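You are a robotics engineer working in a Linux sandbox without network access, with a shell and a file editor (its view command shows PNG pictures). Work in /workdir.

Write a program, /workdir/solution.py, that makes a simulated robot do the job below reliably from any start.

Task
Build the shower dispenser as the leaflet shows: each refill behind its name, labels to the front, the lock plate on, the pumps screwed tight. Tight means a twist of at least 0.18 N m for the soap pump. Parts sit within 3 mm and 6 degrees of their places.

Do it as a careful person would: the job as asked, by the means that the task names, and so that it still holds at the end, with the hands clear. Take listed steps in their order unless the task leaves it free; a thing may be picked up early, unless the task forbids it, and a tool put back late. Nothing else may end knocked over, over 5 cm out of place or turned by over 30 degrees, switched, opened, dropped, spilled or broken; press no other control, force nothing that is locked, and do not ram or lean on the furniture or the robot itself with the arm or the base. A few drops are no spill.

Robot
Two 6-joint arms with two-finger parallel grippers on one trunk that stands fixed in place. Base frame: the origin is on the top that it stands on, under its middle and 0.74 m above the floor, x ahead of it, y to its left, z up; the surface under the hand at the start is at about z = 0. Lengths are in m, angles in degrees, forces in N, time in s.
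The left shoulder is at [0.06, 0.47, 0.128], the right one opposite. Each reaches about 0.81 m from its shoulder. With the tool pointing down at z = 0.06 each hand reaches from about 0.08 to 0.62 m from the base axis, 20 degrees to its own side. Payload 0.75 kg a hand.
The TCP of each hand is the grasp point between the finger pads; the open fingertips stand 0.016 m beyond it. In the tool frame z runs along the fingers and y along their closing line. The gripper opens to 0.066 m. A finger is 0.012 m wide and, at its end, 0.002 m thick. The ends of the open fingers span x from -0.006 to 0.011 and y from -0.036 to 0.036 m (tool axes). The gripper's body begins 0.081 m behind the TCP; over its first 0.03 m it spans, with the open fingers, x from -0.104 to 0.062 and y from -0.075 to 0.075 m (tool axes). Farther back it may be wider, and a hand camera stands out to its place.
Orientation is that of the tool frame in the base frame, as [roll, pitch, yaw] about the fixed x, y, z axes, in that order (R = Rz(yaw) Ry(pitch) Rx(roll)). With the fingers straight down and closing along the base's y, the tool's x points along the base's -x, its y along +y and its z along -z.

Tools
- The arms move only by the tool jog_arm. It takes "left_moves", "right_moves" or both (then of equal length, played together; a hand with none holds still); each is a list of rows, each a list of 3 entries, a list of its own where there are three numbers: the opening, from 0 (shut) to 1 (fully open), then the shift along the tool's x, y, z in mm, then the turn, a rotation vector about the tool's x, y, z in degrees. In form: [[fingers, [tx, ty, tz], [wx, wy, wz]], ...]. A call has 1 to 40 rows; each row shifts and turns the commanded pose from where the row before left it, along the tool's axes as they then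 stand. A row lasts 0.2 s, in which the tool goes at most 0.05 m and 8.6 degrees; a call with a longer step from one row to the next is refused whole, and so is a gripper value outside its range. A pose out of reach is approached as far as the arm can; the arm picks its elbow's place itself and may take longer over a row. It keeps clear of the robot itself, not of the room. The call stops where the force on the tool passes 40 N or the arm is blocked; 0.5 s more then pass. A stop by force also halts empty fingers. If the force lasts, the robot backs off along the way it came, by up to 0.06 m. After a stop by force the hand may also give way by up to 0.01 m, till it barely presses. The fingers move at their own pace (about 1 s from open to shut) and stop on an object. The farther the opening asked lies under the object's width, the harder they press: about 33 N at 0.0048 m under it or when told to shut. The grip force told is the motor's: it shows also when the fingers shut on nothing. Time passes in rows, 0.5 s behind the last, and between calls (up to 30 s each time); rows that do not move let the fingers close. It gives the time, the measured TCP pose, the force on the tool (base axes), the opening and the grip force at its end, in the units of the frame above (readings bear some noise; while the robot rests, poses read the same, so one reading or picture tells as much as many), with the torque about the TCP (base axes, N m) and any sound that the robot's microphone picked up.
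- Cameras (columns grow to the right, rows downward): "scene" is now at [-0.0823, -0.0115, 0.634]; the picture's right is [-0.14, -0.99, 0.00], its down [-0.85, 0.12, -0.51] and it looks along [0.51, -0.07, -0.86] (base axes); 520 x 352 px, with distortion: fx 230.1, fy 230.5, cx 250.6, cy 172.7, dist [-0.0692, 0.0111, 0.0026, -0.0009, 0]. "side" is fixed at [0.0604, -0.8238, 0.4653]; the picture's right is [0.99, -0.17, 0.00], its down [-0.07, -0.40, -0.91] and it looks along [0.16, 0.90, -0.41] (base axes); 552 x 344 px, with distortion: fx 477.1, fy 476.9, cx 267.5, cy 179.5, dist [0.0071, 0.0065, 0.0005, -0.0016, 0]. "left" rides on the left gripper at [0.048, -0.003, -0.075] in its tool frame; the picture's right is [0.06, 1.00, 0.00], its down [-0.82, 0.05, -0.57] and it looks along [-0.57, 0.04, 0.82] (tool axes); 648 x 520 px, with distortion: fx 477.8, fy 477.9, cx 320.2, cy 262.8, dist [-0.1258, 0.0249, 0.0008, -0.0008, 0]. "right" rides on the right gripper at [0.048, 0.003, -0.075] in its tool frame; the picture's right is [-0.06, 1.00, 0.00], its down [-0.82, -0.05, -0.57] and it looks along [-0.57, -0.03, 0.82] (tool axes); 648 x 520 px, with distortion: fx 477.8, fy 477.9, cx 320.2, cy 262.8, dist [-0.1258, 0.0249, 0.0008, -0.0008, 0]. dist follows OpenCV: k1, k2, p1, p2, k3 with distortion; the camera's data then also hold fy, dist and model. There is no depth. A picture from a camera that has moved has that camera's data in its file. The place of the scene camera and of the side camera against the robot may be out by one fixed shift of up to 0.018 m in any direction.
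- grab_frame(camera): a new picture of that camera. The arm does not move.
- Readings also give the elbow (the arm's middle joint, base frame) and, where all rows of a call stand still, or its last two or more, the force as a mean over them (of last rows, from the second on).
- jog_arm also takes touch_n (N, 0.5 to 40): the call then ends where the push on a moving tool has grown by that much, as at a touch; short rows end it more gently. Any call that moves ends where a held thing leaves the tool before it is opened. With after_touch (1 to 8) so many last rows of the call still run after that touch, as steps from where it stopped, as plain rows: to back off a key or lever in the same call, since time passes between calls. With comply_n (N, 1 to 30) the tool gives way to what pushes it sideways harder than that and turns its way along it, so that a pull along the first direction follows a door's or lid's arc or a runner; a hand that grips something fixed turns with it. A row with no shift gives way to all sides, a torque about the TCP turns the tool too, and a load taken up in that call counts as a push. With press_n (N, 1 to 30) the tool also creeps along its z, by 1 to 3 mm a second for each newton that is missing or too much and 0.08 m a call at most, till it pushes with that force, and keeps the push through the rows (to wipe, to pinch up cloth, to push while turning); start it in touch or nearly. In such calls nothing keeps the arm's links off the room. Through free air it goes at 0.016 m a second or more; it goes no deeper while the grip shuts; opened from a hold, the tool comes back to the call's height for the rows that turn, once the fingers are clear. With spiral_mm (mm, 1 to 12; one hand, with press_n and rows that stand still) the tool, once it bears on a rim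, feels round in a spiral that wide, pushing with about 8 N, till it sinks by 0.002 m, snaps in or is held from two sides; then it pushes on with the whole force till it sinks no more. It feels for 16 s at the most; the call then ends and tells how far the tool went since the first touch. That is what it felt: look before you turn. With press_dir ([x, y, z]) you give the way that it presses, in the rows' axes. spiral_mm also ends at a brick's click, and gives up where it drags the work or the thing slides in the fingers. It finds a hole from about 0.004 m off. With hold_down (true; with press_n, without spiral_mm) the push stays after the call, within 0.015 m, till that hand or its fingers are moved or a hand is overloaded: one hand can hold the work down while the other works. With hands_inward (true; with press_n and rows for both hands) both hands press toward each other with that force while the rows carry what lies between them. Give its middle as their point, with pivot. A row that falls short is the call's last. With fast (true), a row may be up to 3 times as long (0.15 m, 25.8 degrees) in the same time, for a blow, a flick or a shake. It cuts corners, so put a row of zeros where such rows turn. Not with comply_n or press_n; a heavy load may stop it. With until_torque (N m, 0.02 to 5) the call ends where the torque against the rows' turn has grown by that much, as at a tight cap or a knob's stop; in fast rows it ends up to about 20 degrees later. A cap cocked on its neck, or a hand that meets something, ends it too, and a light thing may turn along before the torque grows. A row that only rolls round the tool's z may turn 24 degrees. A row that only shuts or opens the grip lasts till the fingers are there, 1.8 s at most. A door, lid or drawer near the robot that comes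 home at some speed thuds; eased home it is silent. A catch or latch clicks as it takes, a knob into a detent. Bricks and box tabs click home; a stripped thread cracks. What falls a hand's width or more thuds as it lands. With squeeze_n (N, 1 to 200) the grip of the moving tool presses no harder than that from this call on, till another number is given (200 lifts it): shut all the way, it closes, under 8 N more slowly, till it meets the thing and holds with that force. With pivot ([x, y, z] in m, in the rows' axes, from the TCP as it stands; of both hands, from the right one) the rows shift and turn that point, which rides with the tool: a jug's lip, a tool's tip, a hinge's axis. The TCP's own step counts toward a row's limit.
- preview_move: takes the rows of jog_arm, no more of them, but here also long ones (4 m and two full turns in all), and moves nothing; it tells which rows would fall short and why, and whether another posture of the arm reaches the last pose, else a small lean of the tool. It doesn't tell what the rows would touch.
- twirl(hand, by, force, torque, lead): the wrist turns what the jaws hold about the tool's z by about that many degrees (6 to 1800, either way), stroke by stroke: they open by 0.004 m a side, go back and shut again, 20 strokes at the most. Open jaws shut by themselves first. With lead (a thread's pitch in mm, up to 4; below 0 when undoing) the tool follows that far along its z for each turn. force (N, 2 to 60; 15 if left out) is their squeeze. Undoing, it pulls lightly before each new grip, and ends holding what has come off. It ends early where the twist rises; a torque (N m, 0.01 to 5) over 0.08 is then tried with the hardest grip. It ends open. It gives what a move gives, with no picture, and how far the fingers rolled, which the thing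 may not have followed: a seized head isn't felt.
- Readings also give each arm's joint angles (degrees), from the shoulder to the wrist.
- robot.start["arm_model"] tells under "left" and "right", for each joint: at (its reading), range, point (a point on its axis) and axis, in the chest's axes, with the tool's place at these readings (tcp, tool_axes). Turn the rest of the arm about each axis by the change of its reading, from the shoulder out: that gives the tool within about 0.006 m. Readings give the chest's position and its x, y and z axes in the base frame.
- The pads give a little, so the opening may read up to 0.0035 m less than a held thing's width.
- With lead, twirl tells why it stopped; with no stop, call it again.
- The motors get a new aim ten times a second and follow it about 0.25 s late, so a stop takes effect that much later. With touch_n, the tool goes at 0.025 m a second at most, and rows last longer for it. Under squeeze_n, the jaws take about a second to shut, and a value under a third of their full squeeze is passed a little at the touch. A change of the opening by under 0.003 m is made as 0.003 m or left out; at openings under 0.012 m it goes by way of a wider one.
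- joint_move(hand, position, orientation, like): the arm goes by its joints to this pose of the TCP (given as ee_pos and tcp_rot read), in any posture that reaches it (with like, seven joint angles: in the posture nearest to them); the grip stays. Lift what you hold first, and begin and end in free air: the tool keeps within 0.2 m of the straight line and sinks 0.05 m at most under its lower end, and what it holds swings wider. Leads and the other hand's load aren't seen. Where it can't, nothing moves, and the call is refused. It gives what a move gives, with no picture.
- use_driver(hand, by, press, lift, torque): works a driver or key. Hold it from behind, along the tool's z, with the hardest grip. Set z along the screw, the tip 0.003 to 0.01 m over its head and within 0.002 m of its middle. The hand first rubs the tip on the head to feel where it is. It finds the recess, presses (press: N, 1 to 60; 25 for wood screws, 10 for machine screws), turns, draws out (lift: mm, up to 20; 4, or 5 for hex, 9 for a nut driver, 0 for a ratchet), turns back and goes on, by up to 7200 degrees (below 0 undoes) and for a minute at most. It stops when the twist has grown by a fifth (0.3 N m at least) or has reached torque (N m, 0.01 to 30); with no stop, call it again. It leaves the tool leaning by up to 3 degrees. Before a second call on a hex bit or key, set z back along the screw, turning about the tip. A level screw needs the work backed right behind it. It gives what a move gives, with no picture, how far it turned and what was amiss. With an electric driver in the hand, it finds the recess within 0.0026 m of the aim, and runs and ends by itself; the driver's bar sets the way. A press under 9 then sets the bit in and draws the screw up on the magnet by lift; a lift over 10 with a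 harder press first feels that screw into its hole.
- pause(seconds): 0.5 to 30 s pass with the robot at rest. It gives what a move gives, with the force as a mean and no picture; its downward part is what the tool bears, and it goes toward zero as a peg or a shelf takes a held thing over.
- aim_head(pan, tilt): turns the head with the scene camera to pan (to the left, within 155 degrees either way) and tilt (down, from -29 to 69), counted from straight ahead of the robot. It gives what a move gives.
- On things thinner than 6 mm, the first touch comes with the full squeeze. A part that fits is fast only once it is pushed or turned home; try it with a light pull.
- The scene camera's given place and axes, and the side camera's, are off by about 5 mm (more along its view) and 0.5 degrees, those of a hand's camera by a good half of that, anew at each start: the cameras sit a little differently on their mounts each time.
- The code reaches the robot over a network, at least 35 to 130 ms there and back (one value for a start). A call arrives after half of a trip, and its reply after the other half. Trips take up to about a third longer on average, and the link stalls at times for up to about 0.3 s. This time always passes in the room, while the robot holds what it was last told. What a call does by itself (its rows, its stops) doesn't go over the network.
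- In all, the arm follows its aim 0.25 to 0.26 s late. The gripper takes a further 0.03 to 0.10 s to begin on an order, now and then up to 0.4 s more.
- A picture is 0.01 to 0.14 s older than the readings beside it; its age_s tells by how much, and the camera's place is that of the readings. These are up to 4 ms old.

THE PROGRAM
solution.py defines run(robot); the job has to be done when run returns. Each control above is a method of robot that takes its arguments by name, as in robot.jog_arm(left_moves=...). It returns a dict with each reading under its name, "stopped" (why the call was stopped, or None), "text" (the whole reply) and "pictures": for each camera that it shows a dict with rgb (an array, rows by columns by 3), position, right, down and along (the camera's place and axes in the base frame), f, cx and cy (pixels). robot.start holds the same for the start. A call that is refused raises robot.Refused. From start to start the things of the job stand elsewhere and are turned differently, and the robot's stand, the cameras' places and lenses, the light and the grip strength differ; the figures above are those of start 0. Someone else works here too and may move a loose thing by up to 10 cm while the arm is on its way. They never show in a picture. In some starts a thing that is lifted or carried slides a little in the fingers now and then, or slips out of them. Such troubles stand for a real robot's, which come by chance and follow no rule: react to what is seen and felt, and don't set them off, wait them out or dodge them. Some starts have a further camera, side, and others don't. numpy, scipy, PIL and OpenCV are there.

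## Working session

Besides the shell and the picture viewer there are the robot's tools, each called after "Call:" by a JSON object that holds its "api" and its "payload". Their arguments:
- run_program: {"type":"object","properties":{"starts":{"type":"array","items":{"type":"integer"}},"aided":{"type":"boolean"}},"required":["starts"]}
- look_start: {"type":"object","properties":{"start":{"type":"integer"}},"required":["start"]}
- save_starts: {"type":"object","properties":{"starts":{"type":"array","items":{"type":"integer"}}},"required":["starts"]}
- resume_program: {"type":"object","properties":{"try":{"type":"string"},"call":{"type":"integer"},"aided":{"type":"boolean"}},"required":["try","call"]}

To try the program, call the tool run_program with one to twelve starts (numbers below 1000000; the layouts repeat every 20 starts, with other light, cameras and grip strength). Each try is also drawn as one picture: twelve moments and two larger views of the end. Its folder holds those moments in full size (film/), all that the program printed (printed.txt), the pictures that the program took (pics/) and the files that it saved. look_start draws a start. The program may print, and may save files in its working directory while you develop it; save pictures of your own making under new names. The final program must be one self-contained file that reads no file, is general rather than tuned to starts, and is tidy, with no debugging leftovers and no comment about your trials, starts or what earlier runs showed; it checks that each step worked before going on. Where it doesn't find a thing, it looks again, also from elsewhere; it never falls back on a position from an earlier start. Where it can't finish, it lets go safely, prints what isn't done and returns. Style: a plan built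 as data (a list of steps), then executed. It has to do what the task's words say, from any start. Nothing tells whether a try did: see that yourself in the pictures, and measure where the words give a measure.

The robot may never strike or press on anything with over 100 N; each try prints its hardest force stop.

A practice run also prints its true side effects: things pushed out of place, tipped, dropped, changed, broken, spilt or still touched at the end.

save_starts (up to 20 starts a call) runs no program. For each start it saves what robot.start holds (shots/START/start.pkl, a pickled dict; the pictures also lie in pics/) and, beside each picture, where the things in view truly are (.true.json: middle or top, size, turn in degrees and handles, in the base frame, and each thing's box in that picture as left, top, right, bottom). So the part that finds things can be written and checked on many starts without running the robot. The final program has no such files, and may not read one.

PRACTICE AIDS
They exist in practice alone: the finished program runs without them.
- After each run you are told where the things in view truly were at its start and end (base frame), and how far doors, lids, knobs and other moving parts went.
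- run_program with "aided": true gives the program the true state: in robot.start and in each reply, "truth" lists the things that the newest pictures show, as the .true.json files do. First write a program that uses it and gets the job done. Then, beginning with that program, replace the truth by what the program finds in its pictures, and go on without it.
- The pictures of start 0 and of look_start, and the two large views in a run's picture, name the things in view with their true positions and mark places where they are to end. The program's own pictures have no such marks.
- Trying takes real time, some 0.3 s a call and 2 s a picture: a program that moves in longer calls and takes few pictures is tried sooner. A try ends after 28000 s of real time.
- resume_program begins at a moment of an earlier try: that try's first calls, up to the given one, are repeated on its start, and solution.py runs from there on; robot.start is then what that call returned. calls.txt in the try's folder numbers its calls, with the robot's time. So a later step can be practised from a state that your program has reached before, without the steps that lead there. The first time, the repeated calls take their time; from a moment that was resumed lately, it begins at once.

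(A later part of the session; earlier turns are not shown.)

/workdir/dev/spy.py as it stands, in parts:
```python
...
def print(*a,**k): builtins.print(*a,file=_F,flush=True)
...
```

Call:
{"api": "run_program", "payload": {"starts": [400,401,402,403,404,405,406,407,408,409,410,411]}}

```text
start 400: the program ran to its end; ended at 944 s after 563 calls; force stops 0; side effects: none; picture: runs/042_start400/film.png
truly, at the start (base frame, m): dispenser holder middle [0.342, -0.083, 0.07], turned 81.0 degrees; shampoo refill middle [0.343, 0.152, 0.06], turned 67.0 degrees; conditioner refill middle [0.23, 0.263, 0.06], turned 62.0 degrees; body wash refill middle [0.16, 0.169, 0.06], turned -78.0 degrees; lock plate middle [0.171, -0.106, 0.019], turned -107.0 degrees; soap pump middle [0.144, -0.335, 0.07], turned -9.0 degrees; soap pump middle [0.207, -0.346, 0.07], turned -9.0 degrees; soap pump middle [0.273, -0.356, 0.07], turned -9.0 degrees; pump stand middle [0.21, -0.338, 0.037], turned -99.0 degrees; plate rest middle [0.171, -0.106, 0.008], turned -107.0 degrees; leaflet middle [0.539, -0.061, 0.133], turned -87.0 degrees
truly, at the end (base frame, m): dispenser holder middle [0.342, -0.082, 0.07], turned 81.0 degrees; shampoo refill middle [0.33, -0.162, 0.074], turned 80.0 degrees; conditioner refill middle [0.342, -0.082, 0.074], turned 79.0 degrees; body wash refill middle [0.355, -0.004, 0.074], turned 80.0 degrees; lock plate middle [0.342, -0.082, 0.117], turned -99.0 degrees; soap pump middle [0.336, -0.163, 0.104], turned 82.0 degrees; soap pump middle [0.349, -0.083, 0.104], turned 81.0 degrees; soap pump middle [0.361, -0.005, 0.104], turned 82.0 degrees; pump stand middle [0.209, -0.339, 0.037], turned -99.0 degrees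; plate rest middle [0.171, -0.106, 0.008], turned -107.0 degrees; leaflet middle [0.539, -0.061, 0.133], turned -87.0 degrees
The body wash pump is screwed on by 728 degrees, with 0.35 N m.
The conditioner pump is screwed on by 728 degrees, with 0.30 N m.
The shampoo pump is screwed on by 728 degrees, with 0.32 N m.
The dispenser is built.

start 401: the program ran to its end; ended at 1001 s after 593 calls; force stops 0; side effects: none; picture: runs/042_start401/film.png
truly, at the start (base frame, m): dispenser holder middle [0.397, -0.069, 0.07], turned 105.0 degrees; shampoo refill middle [0.389, 0.162, 0.06], turned -103.0 degrees; conditioner refill middle [0.324, 0.255, 0.06], turned -127.0 degrees; body wash refill middle [0.208, 0.122, 0.06], turned -76.0 degrees; lock plate middle [0.24, -0.097, 0.019], turned -82.0 degrees; soap pump middle [0.172, -0.327, 0.07], turned -11.0 degrees; soap pump middle [0.235, -0.339, 0.07], turned -11.0 degrees; soap pump middle [0.3, -0.351, 0.07], turned -11.0 degrees; pump stand middle [0.237, -0.331, 0.037], turned -101.0 degrees; plate rest middle [0.24, -0.097, 0.008], turned -82.0 degrees; leaflet middle [0.638, 0.036, 0.133], turned -95.0 degrees
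truly, at the end (base frame, m): dispenser holder middle [0.397, -0.069, 0.07], turned 105.0 degrees; shampoo refill middle [0.418, -0.146, 0.074], turned 103.0 degrees; conditioner refill middle [0.397, -0.069, 0.074], turned 103.0 degrees; body wash refill middle [0.376, 0.008, 0.074], turned 103.0 degrees; lock plate middle [0.397, -0.068, 0.117], turned 105.0 degrees; soap pump middle [0.424, -0.145, 0.104], turned 105.0 degrees; soap pump middle [0.403, -0.067, 0.104], turned 105.0 degrees; soap pump middle [0.383, 0.01, 0.104], turned 106.0 degrees; pump stand middle [0.235, -0.334, 0.037], turned -101.0 degrees; plate rest middle [0.24, -0.097, 0.008], turned -82.0 degrees
The body wash pump is screwed on by 727 degrees, with 0.35 N m.
The conditioner pump is screwed on by 727 degrees, with 0.33 N m.
The shampoo pump is screwed on by 728 degrees, with 0.37 N m.
The dispenser is built.

start 402: the program ran to its end; ended at 1073 s after 579 calls; force stops 0; side effects: none; picture: runs/042_start402/film.png
truly, at the start (base frame, m): dispenser holder middle [0.294, -0.037, 0.07], turned -69.0 degrees; shampoo refill middle [0.355, 0.219, 0.06], turned -98.0 degrees; conditioner refill middle [0.247, 0.323, 0.06], turned 10.0 degrees; body wash refill middle [0.218, 0.175, 0.06], turned 180.0 degrees; lock plate middle [0.132, -0.034, 0.019], turned -96.0 degrees; soap pump middle [0.16, -0.262, 0.07], turned -11.0 degrees; soap pump middle [0.223, -0.275, 0.07], turned -12.0 degrees; soap pump middle [0.288, -0.288, 0.07], turned -12.0 degrees; pump stand middle [0.226, -0.267, 0.037], turned -102.0 degrees; leaflet middle [0.532, 0.057, 0.133], turned -89.0 degrees; plate rest middle [0.132, -0.034, 0.008], turned -96.0 degrees
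truly, at the end (base frame, m): dispenser holder middle [0.294, -0.037, 0.07], turned -69.0 degrees; shampoo refill middle [0.265, 0.037, 0.074], turned -70.0 degrees; conditioner refill middle [0.294, -0.037, 0.074], turned -71.0 degrees; body wash refill middle [0.323, -0.112, 0.074], turned -71.0 degrees; lock plate middle [0.295, -0.037, 0.117], turned -69.0 degrees; soap pump middle [0.317, -0.114, 0.104], turned -70.0 degrees; soap pump middle [0.288, -0.04, 0.104], turned -69.0 degrees; soap pump middle [0.259, 0.035, 0.104], turned -71.0 degrees; pump stand middle [0.223, -0.269, 0.037], turned -102.0 degrees; leaflet middle [0.532, 0.057, 0.133], turned -89.0 degrees
put the body wash behind its name: the body wash slipped out of the fingers
The shampoo pump is screwed on by 730 degrees, with 0.49 N m.
The conditioner pump is screwed on by 728 degrees, with 0.42 N m.
The body wash pump is screwed on by 729 degrees, with 0.38 N m.
The dispenser is built.

start 403: the program ran to its end; ended at 1012 s after 625 calls; force stops 0; side effects: none; picture: runs/042_start403/film.png
truly, at the start (base frame, m): dispenser holder middle [0.385, -0.108, 0.07], turned -85.0 degrees; shampoo refill middle [0.338, 0.151, 0.06], turned 82.0 degrees; conditioner refill middle [0.239, 0.338, 0.06], turned 25.0 degrees; body wash refill middle [0.249, 0.128, 0.06], turned -58.0 degrees; lock plate middle [0.198, -0.072, 0.019], turned -62.0 degrees; soap pump middle [0.191, -0.347, 0.07], turned 7.0 degrees; soap pump middle [0.255, -0.34, 0.07], turned 7.0 degrees; soap pump middle [0.321, -0.332, 0.07], turned 7.0 degrees; pump stand middle [0.255, -0.331, 0.037], turned -83.0 degrees; plate rest middle [0.198, -0.072, 0.008], turned -62.0 degrees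; leaflet middle [0.573, -0.096, 0.133], turned -84.0 degrees
truly, at the end (base frame, m): dispenser holder middle [0.385, -0.108, 0.07], turned -85.0 degrees; shampoo refill middle [0.379, -0.028, 0.074], turned -87.0 degrees; conditioner refill middle [0.386, -0.108, 0.074], turned -87.0 degrees; body wash refill middle [0.392, -0.187, 0.074], turned -87.0 degrees; lock plate middle [0.386, -0.108, 0.117], turned -85.0 degrees; soap pump middle [0.385, -0.188, 0.104], turned -86.0 degrees; soap pump middle [0.379, -0.108, 0.104], turned -85.0 degrees; soap pump middle [0.372, -0.029, 0.104], turned -85.0 degrees; pump stand middle [0.253, -0.332, 0.037], turned -84.0 degrees; leaflet middle [0.573, -0.096, 0.133], turned -84.0 degrees; plate rest middle [0.197, -0.072, 0.008], turned -62.0 degrees
The shampoo pump is screwed on by 728 degrees, with 0.40 N m.
The conditioner pump is screwed on by 729 degrees, with 0.36 N m.
The body wash pump is screwed on by 729 degrees, with 0.34 N m.
The dispenser is built.

start 404: the program ran to its end; ended at 987 s after 580 calls; force stops 0; side effects: none; picture: runs/042_start404/film.png
truly, at the start (base frame, m): dispenser holder middle [0.379, -0.006, 0.07], turned -104.0 degrees; shampoo refill middle [0.45, 0.247, 0.06], turned -105.0 degrees; conditioner refill middle [0.432, 0.339, 0.06], turned -106.0 degrees; body wash refill middle [0.242, 0.259, 0.06], turned 20.0 degrees; lock plate middle [0.194, 0.021, 0.019], turned -97.0 degrees; soap pump middle [0.246, -0.251, 0.07], turned -14.0 degrees; soap pump middle [0.309, -0.266, 0.07], turned -14.0 degrees; soap pump middle [0.373, -0.282, 0.07], turned -14.0 degrees; pump stand middle [0.311, -0.259, 0.037], turned -104.0 degrees;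 plate rest middle [0.194, 0.021, 0.008], turned -97.0 degrees; leaflet middle [0.613, 0.157, 0.133], turned -86.0 degrees
truly, at the end (base frame, m): dispenser holder middle [0.379, -0.006, 0.07], turned -104.0 degrees; shampoo refill middle [0.398, 0.072, 0.074], turned -106.0 degrees; conditioner refill middle [0.379, -0.006, 0.074], turned -106.0 degrees; body wash refill middle [0.359, -0.083, 0.074], turned -105.0 degrees; lock plate middle [0.378, -0.005, 0.117], turned -104.0 degrees; soap pump middle [0.352, -0.081, 0.104], turned -105.0 degrees; soap pump middle [0.372, -0.004, 0.104], turned -105.0 degrees; soap pump middle [0.392, 0.073, 0.104], turned -105.0 degrees; pump stand middle [0.309, -0.26, 0.037], turned -104.0 degrees; leaflet middle [0.613, 0.157, 0.133], turned -86.0 degrees
The shampoo pump is screwed on by 729 degrees, with 0.42 N m.
The conditioner pump is screwed on by 729 degrees, with 0.40 N m.
The body wash pump is screwed on by 730 degrees, with 0.36 N m.
The dispenser is built.

start 405: the program ran to its end; ended at 912 s after 517 calls; force stops 0; side effects: none; picture: runs/042_start405/film.png
truly, at the start (base frame, m): dispenser holder middle [0.24, 0.003, 0.07], turned 72.0 degrees; shampoo refill middle [0.216, 0.25, 0.06], turned 0.0 degrees; conditioner refill middle [0.215, 0.331, 0.06], turned -75.0 degrees; body wash refill middle [0.014, 0.17, 0.06], turned -100.0 degrees; lock plate middle [0.101, 0.018, 0.019], turned -93.0 degrees; soap pump middle [0.08, -0.233, 0.07], turned 6.0 degrees; soap pump middle [0.143, -0.226, 0.07], turned 6.0 degrees; soap pump middle [0.209, -0.219, 0.07], turned 6.0 degrees; leaflet middle [0.467, 0.048, 0.133], turned -93.0 degrees; pump stand middle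 [0.143, -0.218, 0.037], turned -84.0 degrees; plate rest middle [0.101, 0.018, 0.008], turned -93.0 degrees
truly, at the end (base frame, m): dispenser holder middle [0.24, 0.003, 0.07], turned 72.0 degrees; shampoo refill middle [0.215, -0.072, 0.074], turned 71.0 degrees; conditioner refill middle [0.24, 0.003, 0.074], turned 70.0 degrees; body wash refill middle [0.266, 0.079, 0.074], turned 70.0 degrees; lock plate middle [0.24, 0.003, 0.117], turned -108.0 degrees; soap pump middle [0.272, 0.076, 0.104], turned 69.0 degrees; soap pump middle [0.247, 0.001, 0.104], turned 72.0 degrees; soap pump middle [0.221, -0.074, 0.104], turned 72.0 degrees; pump stand middle [0.143, -0.22, 0.037], turned -84.0 degrees; leaflet middle [0.467, 0.048, 0.133], turned -93.0 degrees
The body wash pump is screwed on by 728 degrees, with 0.30 N m.
The conditioner pump is screwed on by 728 degrees, with 0.33 N m.
The shampoo pump is screwed on by 727 degrees, with 0.37 N m.
The dispenser is built.

start 406: the program ran to its end; ended at 1001 s after 576 calls; force stops 0; side effects: none; picture: runs/042_start406/film.png
truly, at the start (base frame, m): dispenser holder middle [0.351, -0.079, 0.07], turned -96.0 degrees; shampoo refill middle [0.407, 0.166, 0.06], turned 2.0 degrees; conditioner refill middle [0.371, 0.271, 0.06], turned -75.0 degrees; body wash refill middle [0.27, 0.185, 0.06], turned -120.0 degrees; lock plate middle [0.234, -0.015, 0.019], turned -83.0 degrees; soap pump middle [0.281, -0.345, 0.07], turned 5.0 degrees; soap pump middle [0.345, -0.339, 0.07], turned 5.0 degrees; soap pump middle [0.411, -0.333, 0.07], turned 5.0 degrees; pump stand middle [0.345, -0.331, 0.037], turned -85.0 degrees; plate rest middle [0.234, -0.015, 0.008],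 turned -83.0 degrees; leaflet middle [0.622, -0.108, 0.133], turned -94.0 degrees
truly, at the end (base frame, m): dispenser holder middle [0.351, -0.079, 0.07], turned -96.0 degrees; shampoo refill middle [0.359, 0.001, 0.074], turned -97.0 degrees; conditioner refill middle [0.351, -0.079, 0.074], turned -98.0 degrees; body wash refill middle [0.342, -0.158, 0.074], turned -98.0 degrees; lock plate middle [0.351, -0.079, 0.117], turned -96.0 degrees; soap pump middle [0.344, -0.078, 0.104], turned -96.0 degrees; soap pump middle [0.352, 0.002, 0.104], turned -97.0 degrees; soap pump middle [0.336, -0.158, 0.104], turned -95.0 degrees; pump stand middle [0.344, -0.331, 0.037], turned -85.0 degrees; leaflet middle [0.622, -0.108, 0.133], turned -94.0 degrees
The shampoo pump is screwed on by 730 degrees, with 0.41 N m.
The conditioner pump is screwed on by 729 degrees, with 0.39 N m.
The body wash pump is screwed on by 728 degrees, with 0.32 N m.
The dispenser is built.

start 407: the program ran to its end; ended at 900 s after 553 calls; force stops 0; side effects: none; picture: runs/042_start407/film.png
truly, at the start (base frame, m): dispenser holder middle [0.363, 0.008, 0.07], turned 103.0 degrees; shampoo refill middle [0.468, 0.232, 0.06], turned 163.0 degrees; conditioner refill middle [0.355, 0.343, 0.06], turned -75.0 degrees; body wash refill middle [0.236, 0.243, 0.06], turned -117.0 degrees; lock plate middle [0.23, -0.005, 0.019], turned -85.0 degrees; soap pump middle [0.299, -0.301, 0.07], turned 0.0 degrees; soap pump middle [0.364, -0.301, 0.07], turned 0.0 degrees; soap pump middle [0.43, -0.302, 0.07], turned 0.0 degrees; pump stand middle [0.364, -0.293, 0.037], turned -90.0 degrees; plate rest middle [0.23, -0.005, 0.008], turned -85.0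 degrees; leaflet middle [0.625, -0.045, 0.133], turned -87.0 degrees
truly, at the end (base frame, m): dispenser holder middle [0.363, 0.008, 0.07], turned 103.0 degrees; shampoo refill middle [0.381, -0.07, 0.074], turned 101.0 degrees; conditioner refill middle [0.363, 0.008, 0.074], turned 102.0 degrees; body wash refill middle [0.345, 0.086, 0.074], turned 102.0 degrees; lock plate middle [0.364, 0.008, 0.117], turned -77.0 degrees; soap pump middle [0.352, 0.087, 0.104], turned 103.0 degrees; soap pump middle [0.369, 0.009, 0.104], turned 104.0 degrees; soap pump middle [0.388, -0.069, 0.104], turned 102.0 degrees; pump stand middle [0.363, -0.295, 0.037], turned -90.0 degrees
The body wash pump is screwed on by 728 degrees, with 0.34 N m.
The conditioner pump is screwed on by 727 degrees, with 0.34 N m.
The shampoo pump is screwed on by 727 degrees, with 0.32 N m.
The dispenser is built.

start 408: the program ran to its end; ended at 973 s after 571 calls; force stops 0; side effects: none; picture: runs/042_start408/film.png
truly, at the start (base frame, m): dispenser holder middle [0.374, 0.03, 0.07], turned -95.0 degrees; shampoo refill middle [0.382, 0.249, 0.06], turned -89.0 degrees; conditioner refill middle [0.386, 0.406, 0.06], turned -32.0 degrees; body wash refill middle [0.296, 0.297, 0.06], turned 154.0 degrees; lock plate middle [0.215, 0.103, 0.019], turned -76.0 degrees; soap pump middle [0.323, -0.236, 0.07], turned -3.0 degrees; soap pump middle [0.387, -0.239, 0.07], turned -3.0 degrees; soap pump middle [0.453, -0.243, 0.07], turned -3.0 degrees; pump stand middle [0.388, -0.231, 0.037], turned -93.0 degrees; leaflet middle [0.599, 0.159, 0.133], turned -80.0 degrees; plate rest middle [0.215, 0.103, 0.008], turned -76.0 degrees
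truly, at the end (base frame, m): dispenser holder middle [0.374, 0.03, 0.07], turned -95.0 degrees; shampoo refill middle [0.38, 0.109, 0.074], turned -96.0 degrees; conditioner refill middle [0.374, 0.03, 0.074], turned -97.0 degrees; body wash refill middle [0.367, -0.05, 0.074], turned -97.0 degrees; lock plate middle [0.374, 0.029, 0.117], turned 85.0 degrees; soap pump middle [0.374, 0.11, 0.104], turned -95.0 degrees; soap pump middle [0.36, -0.049, 0.104], turned -94.0 degrees; soap pump middle [0.367, 0.031, 0.104], turned -97.0 degrees; pump stand middle [0.388, -0.233, 0.037], turned -93.0 degrees; leaflet middle [0.599, 0.159, 0.133], turned -80.0 degrees; plate rest middle [0.214, 0.103, 0.008], turned -76.0 degrees
The shampoo pump is screwed on by 731 degrees, with 0.43 N m.
The conditioner pump is screwed on by 730 degrees, with 0.48 N m.
The body wash pump is screwed on by 728 degrees, with 0.39 N m.
The dispenser is built.

start 409: the program ran to its end; ended at 906 s after 512 calls; force stops 0; side effects: none; picture: runs/042_start409/film.png
truly, at the start (base frame, m): dispenser holder middle [0.32, 0.032, 0.07], turned 83.0 degrees; shampoo refill middle [0.406, 0.222, 0.06], turned 94.0 degrees; conditioner refill middle [0.354, 0.33, 0.06], turned -119.0 degrees; body wash refill middle [0.296, 0.237, 0.06], turned -70.0 degrees; lock plate middle [0.14, 0.061, 0.019], turned -79.0 degrees; soap pump middle [0.158, -0.247, 0.07], turned 2.0 degrees; soap pump middle [0.222, -0.245, 0.07], turned 2.0 degrees; soap pump middle [0.288, -0.243, 0.07], turned 2.0 degrees; leaflet middle [0.59, 0.115, 0.133], turned -85.0 degrees; pump stand middle [0.222, -0.237, 0.037], turned -88.0 degrees; plate rest middle [0.14, 0.061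, 0.008], turned -79.0 degrees
truly, at the end (base frame, m): dispenser holder middle [0.32, 0.032, 0.07], turned 83.0 degrees; shampoo refill middle [0.311, -0.047, 0.074], turned 82.0 degrees; conditioner refill middle [0.32, 0.032, 0.074], turned 82.0 degrees; body wash refill middle [0.33, 0.112, 0.074], turned 82.0 degrees; lock plate middle [0.32, 0.033, 0.117], turned 83.0 degrees; soap pump middle [0.336, 0.111, 0.104], turned 84.0 degrees; soap pump middle [0.327, 0.031, 0.104], turned 84.0 degrees; soap pump middle [0.318, -0.048, 0.104], turned 82.0 degrees; pump stand middle [0.222, -0.239, 0.037], turned -88.0 degrees; leaflet middle [0.59, 0.115, 0.133], turned -85.0 degrees
The body wash pump is screwed on by 727 degrees, with 0.33 N m.
The conditioner pump is screwed on by 728 degrees, with 0.38 N m.
The shampoo pump is screwed on by 726 degrees, with 0.34 N m.
The dispenser is built.

start 410: the program ran to its end; ended at 991 s after 601 calls; force stops 0; side effects: none; picture: runs/042_start410/film.png
truly, at the start (base frame, m): dispenser holder middle [0.327, -0.021, 0.07], turned -109.0 degrees; shampoo refill middle [0.368, 0.225, 0.06], turned -108.0 degrees; conditioner refill middle [0.233, 0.294, 0.06], turned 41.0 degrees; body wash refill middle [0.287, 0.192, 0.06], turned -88.0 degrees; lock plate middle [0.158, -0.001, 0.019], turned -84.0 degrees; soap pump middle [0.267, -0.307, 0.07], turned 27.0 degrees; soap pump middle [0.324, -0.278, 0.07], turned 27.0 degrees; soap pump middle [0.383, -0.248, 0.07], turned 27.0 degrees; pump stand middle [0.321, -0.27, 0.037], turned -63.0 degrees; plate rest middle [0.158, -0.001, 0.008], turned -84.0 degrees; leaflet middle [0.591, -0.025, 0.133], turned -83.0 degrees
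truly, at the end (base frame, m): dispenser holder middle [0.327, -0.021, 0.07], turned -109.0 degrees; shampoo refill middle [0.354, 0.054, 0.074], turned -111.0 degrees; conditioner refill middle [0.327, -0.022, 0.074], turned -111.0 degrees; body wash refill middle [0.301, -0.097, 0.074], turned -111.0 degrees; lock plate middle [0.328, -0.021, 0.117], turned 71.0 degrees; soap pump middle [0.348, 0.056, 0.104], turned -110.0 degrees; soap pump middle [0.321, -0.019, 0.104], turned -109.0 degrees; soap pump middle [0.294, -0.095, 0.104], turned -111.0 degrees; pump stand middle [0.322, -0.269, 0.037], turned -63.0 degrees
The shampoo pump is screwed on by 728 degrees, with 0.38 N m.
The conditioner pump is screwed on by 726 degrees, with 0.36 N m.
The body wash pump is screwed on by 730 degrees, with 0.46 N m.
The dispenser is built.

start 411: the program ran to its end; ended at 928 s after 533 calls; force stops 0; side effects: none; picture: runs/042_start411/film.png
truly, at the start (base frame, m): dispenser holder middle [0.358, -0.05, 0.07], turned -90.0 degrees; shampoo refill middle [0.396, 0.265, 0.06], turned 11.0 degrees; conditioner refill middle [0.439, 0.371, 0.06], turned 145.0 degrees; body wash refill middle [0.232, 0.204, 0.06], turned -62.0 degrees; lock plate middle [0.211, -0.011, 0.019], turned -71.0 degrees; soap pump middle [0.282, -0.34, 0.07], turned 16.0 degrees; soap pump middle [0.344, -0.322, 0.07], turned 16.0 degrees; soap pump middle [0.407, -0.304, 0.07], turned 16.0 degrees; pump stand middle [0.342, -0.314, 0.037], turned -74.0 degrees; plate rest middle [0.211, -0.011, 0.008], turned -71.0 degrees; leaflet middle [0.61, 0.01, 0.133], turned -79.0 degrees
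truly, at the end (base frame, m): dispenser holder middle [0.358, -0.05, 0.07], turned -90.0 degrees; shampoo refill middle [0.358, 0.03, 0.074], turned -92.0 degrees; conditioner refill middle [0.358, -0.05, 0.074], turned -92.0 degrees; body wash refill middle [0.358, -0.13, 0.074], turned -92.0 degrees; lock plate middle [0.358, -0.051, 0.117], turned 90.0 degrees; soap pump middle [0.351, -0.13, 0.104], turned -90.0 degrees; soap pump middle [0.351, -0.05, 0.104], turned -90.0 degrees; soap pump middle [0.351, 0.03, 0.104], turned -91.0 degrees; pump stand middle [0.341, -0.315, 0.037], turned -74.0 degrees
The shampoo pump is screwed on by 729 degrees, with 0.42 N m.
The conditioner pump is screwed on by 728 degrees, with 0.33 N m.
The body wash pump is screwed on by 728 degrees, with 0.36 N m.
The dispenser is built.
```

```bash
cd /workdir; ls runs/042_start400 runs/042_start400/film; python -c "
import cv2; print(cv2.imread('runs/042_start402/film.png').shape)"; cmp solution.py runs/042_start400/solution.py && echo same; grep -il "thud\|crack" runs/042_*/calls.txt runs/042_*/printed.txt; grep -i "stop\|thud\|left the" runs/042_start402/calls.txt | cut -c1-200 | head
```

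```text
runs/042_start400:
calls.txt
film
film.png
pics
printed.txt
solution.py

runs/042_start400/film:
00_0s.png
01_57s.png
02_103s.png
03_145s.png
04_200s.png
05_269s.png
06_376s.png
07_511s.png
08_610s.png
09_701s.png
10_837s.png
11_944s.png
(1000, 1280, 3)
same
```

View /workdir/runs/042_start402/film.png

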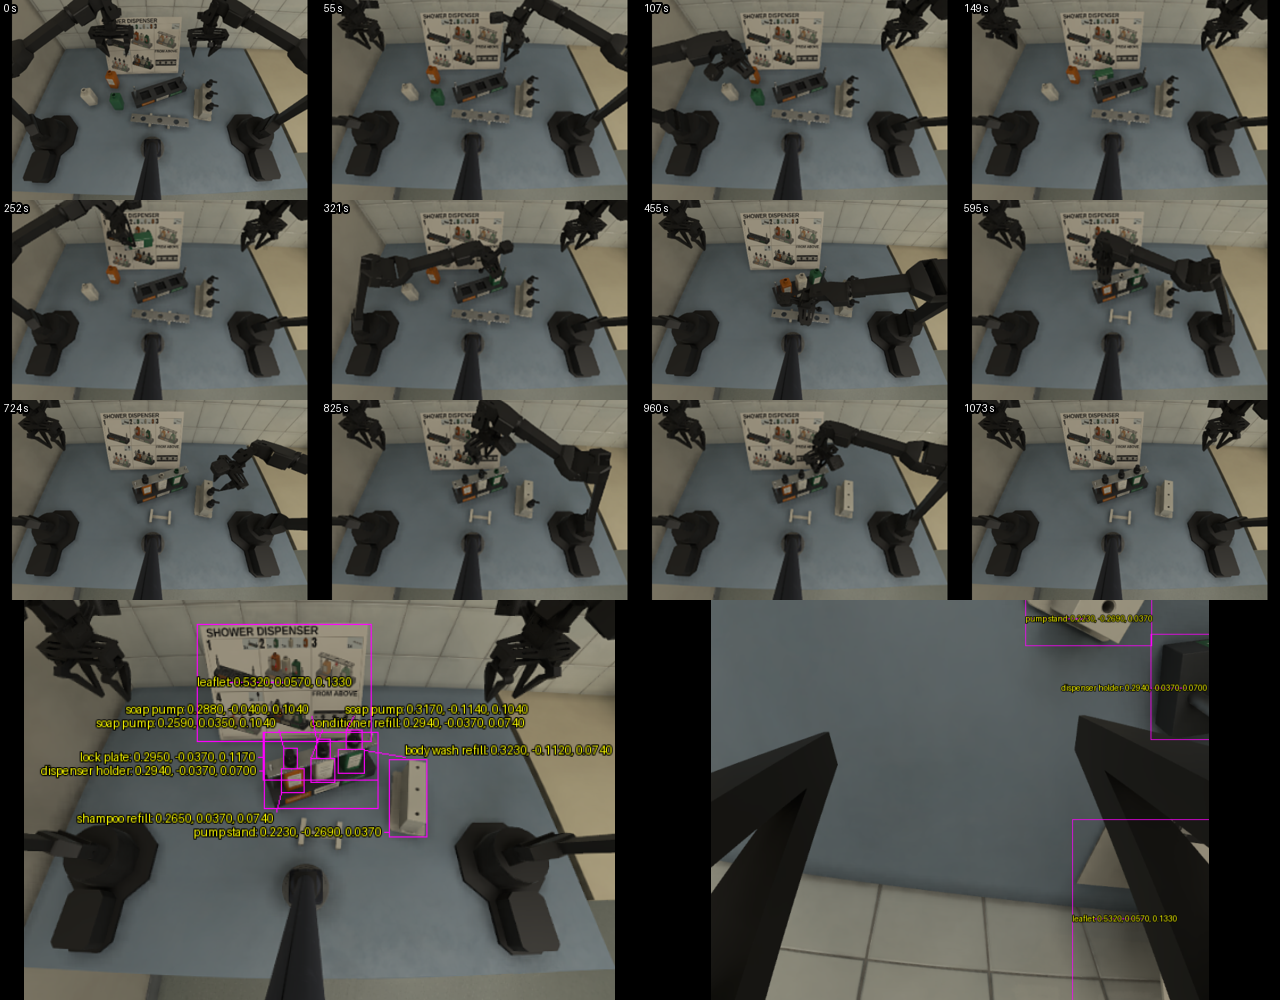

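```bash
cd /workdir; python -c "
import cv2,glob,os,numpy as np
tiles=[]
for d in sorted(glob.glob('runs/042_*')):
    fs=sorted(glob.glob(d+'/pics/*.png'),key=lambda f:int(os.path.basename(f).split('_')[0]))
    im=cv2.resize(cv2.imread(fs[-2]),(400,320)); cv2.putText(im,d[-3:],(6,24),0,.8,(0,255,255),2); tiles.append(im)
cv2.imwrite('tmp/end42.png',np.vstack([np.hstack(tiles[i:i+4]) for i in (0,4,8)]))
tiles=[]
for d in sorted(glob.glob('runs/042_*')):
    im=cv2.imread(sorted(glob.glob(d+'/film/11_*'))[0]); h,w=im.shape[:2]
    im=cv2.resize(im[int(.1*h):int(.65*h),int(.3*w):int(.76*w)],(400,320),interpolation=cv2.INTER_CUBIC); cv2.putText(im,d[-3:],(6,24),0,.8,(0,255,255),2); tiles.append(im)
cv2.imwrite('tmp/end42b.png',np.vstack([np.hstack(tiles[i:i+4]) for i in (0,4,8)]))"
```

```text
(no output)
```

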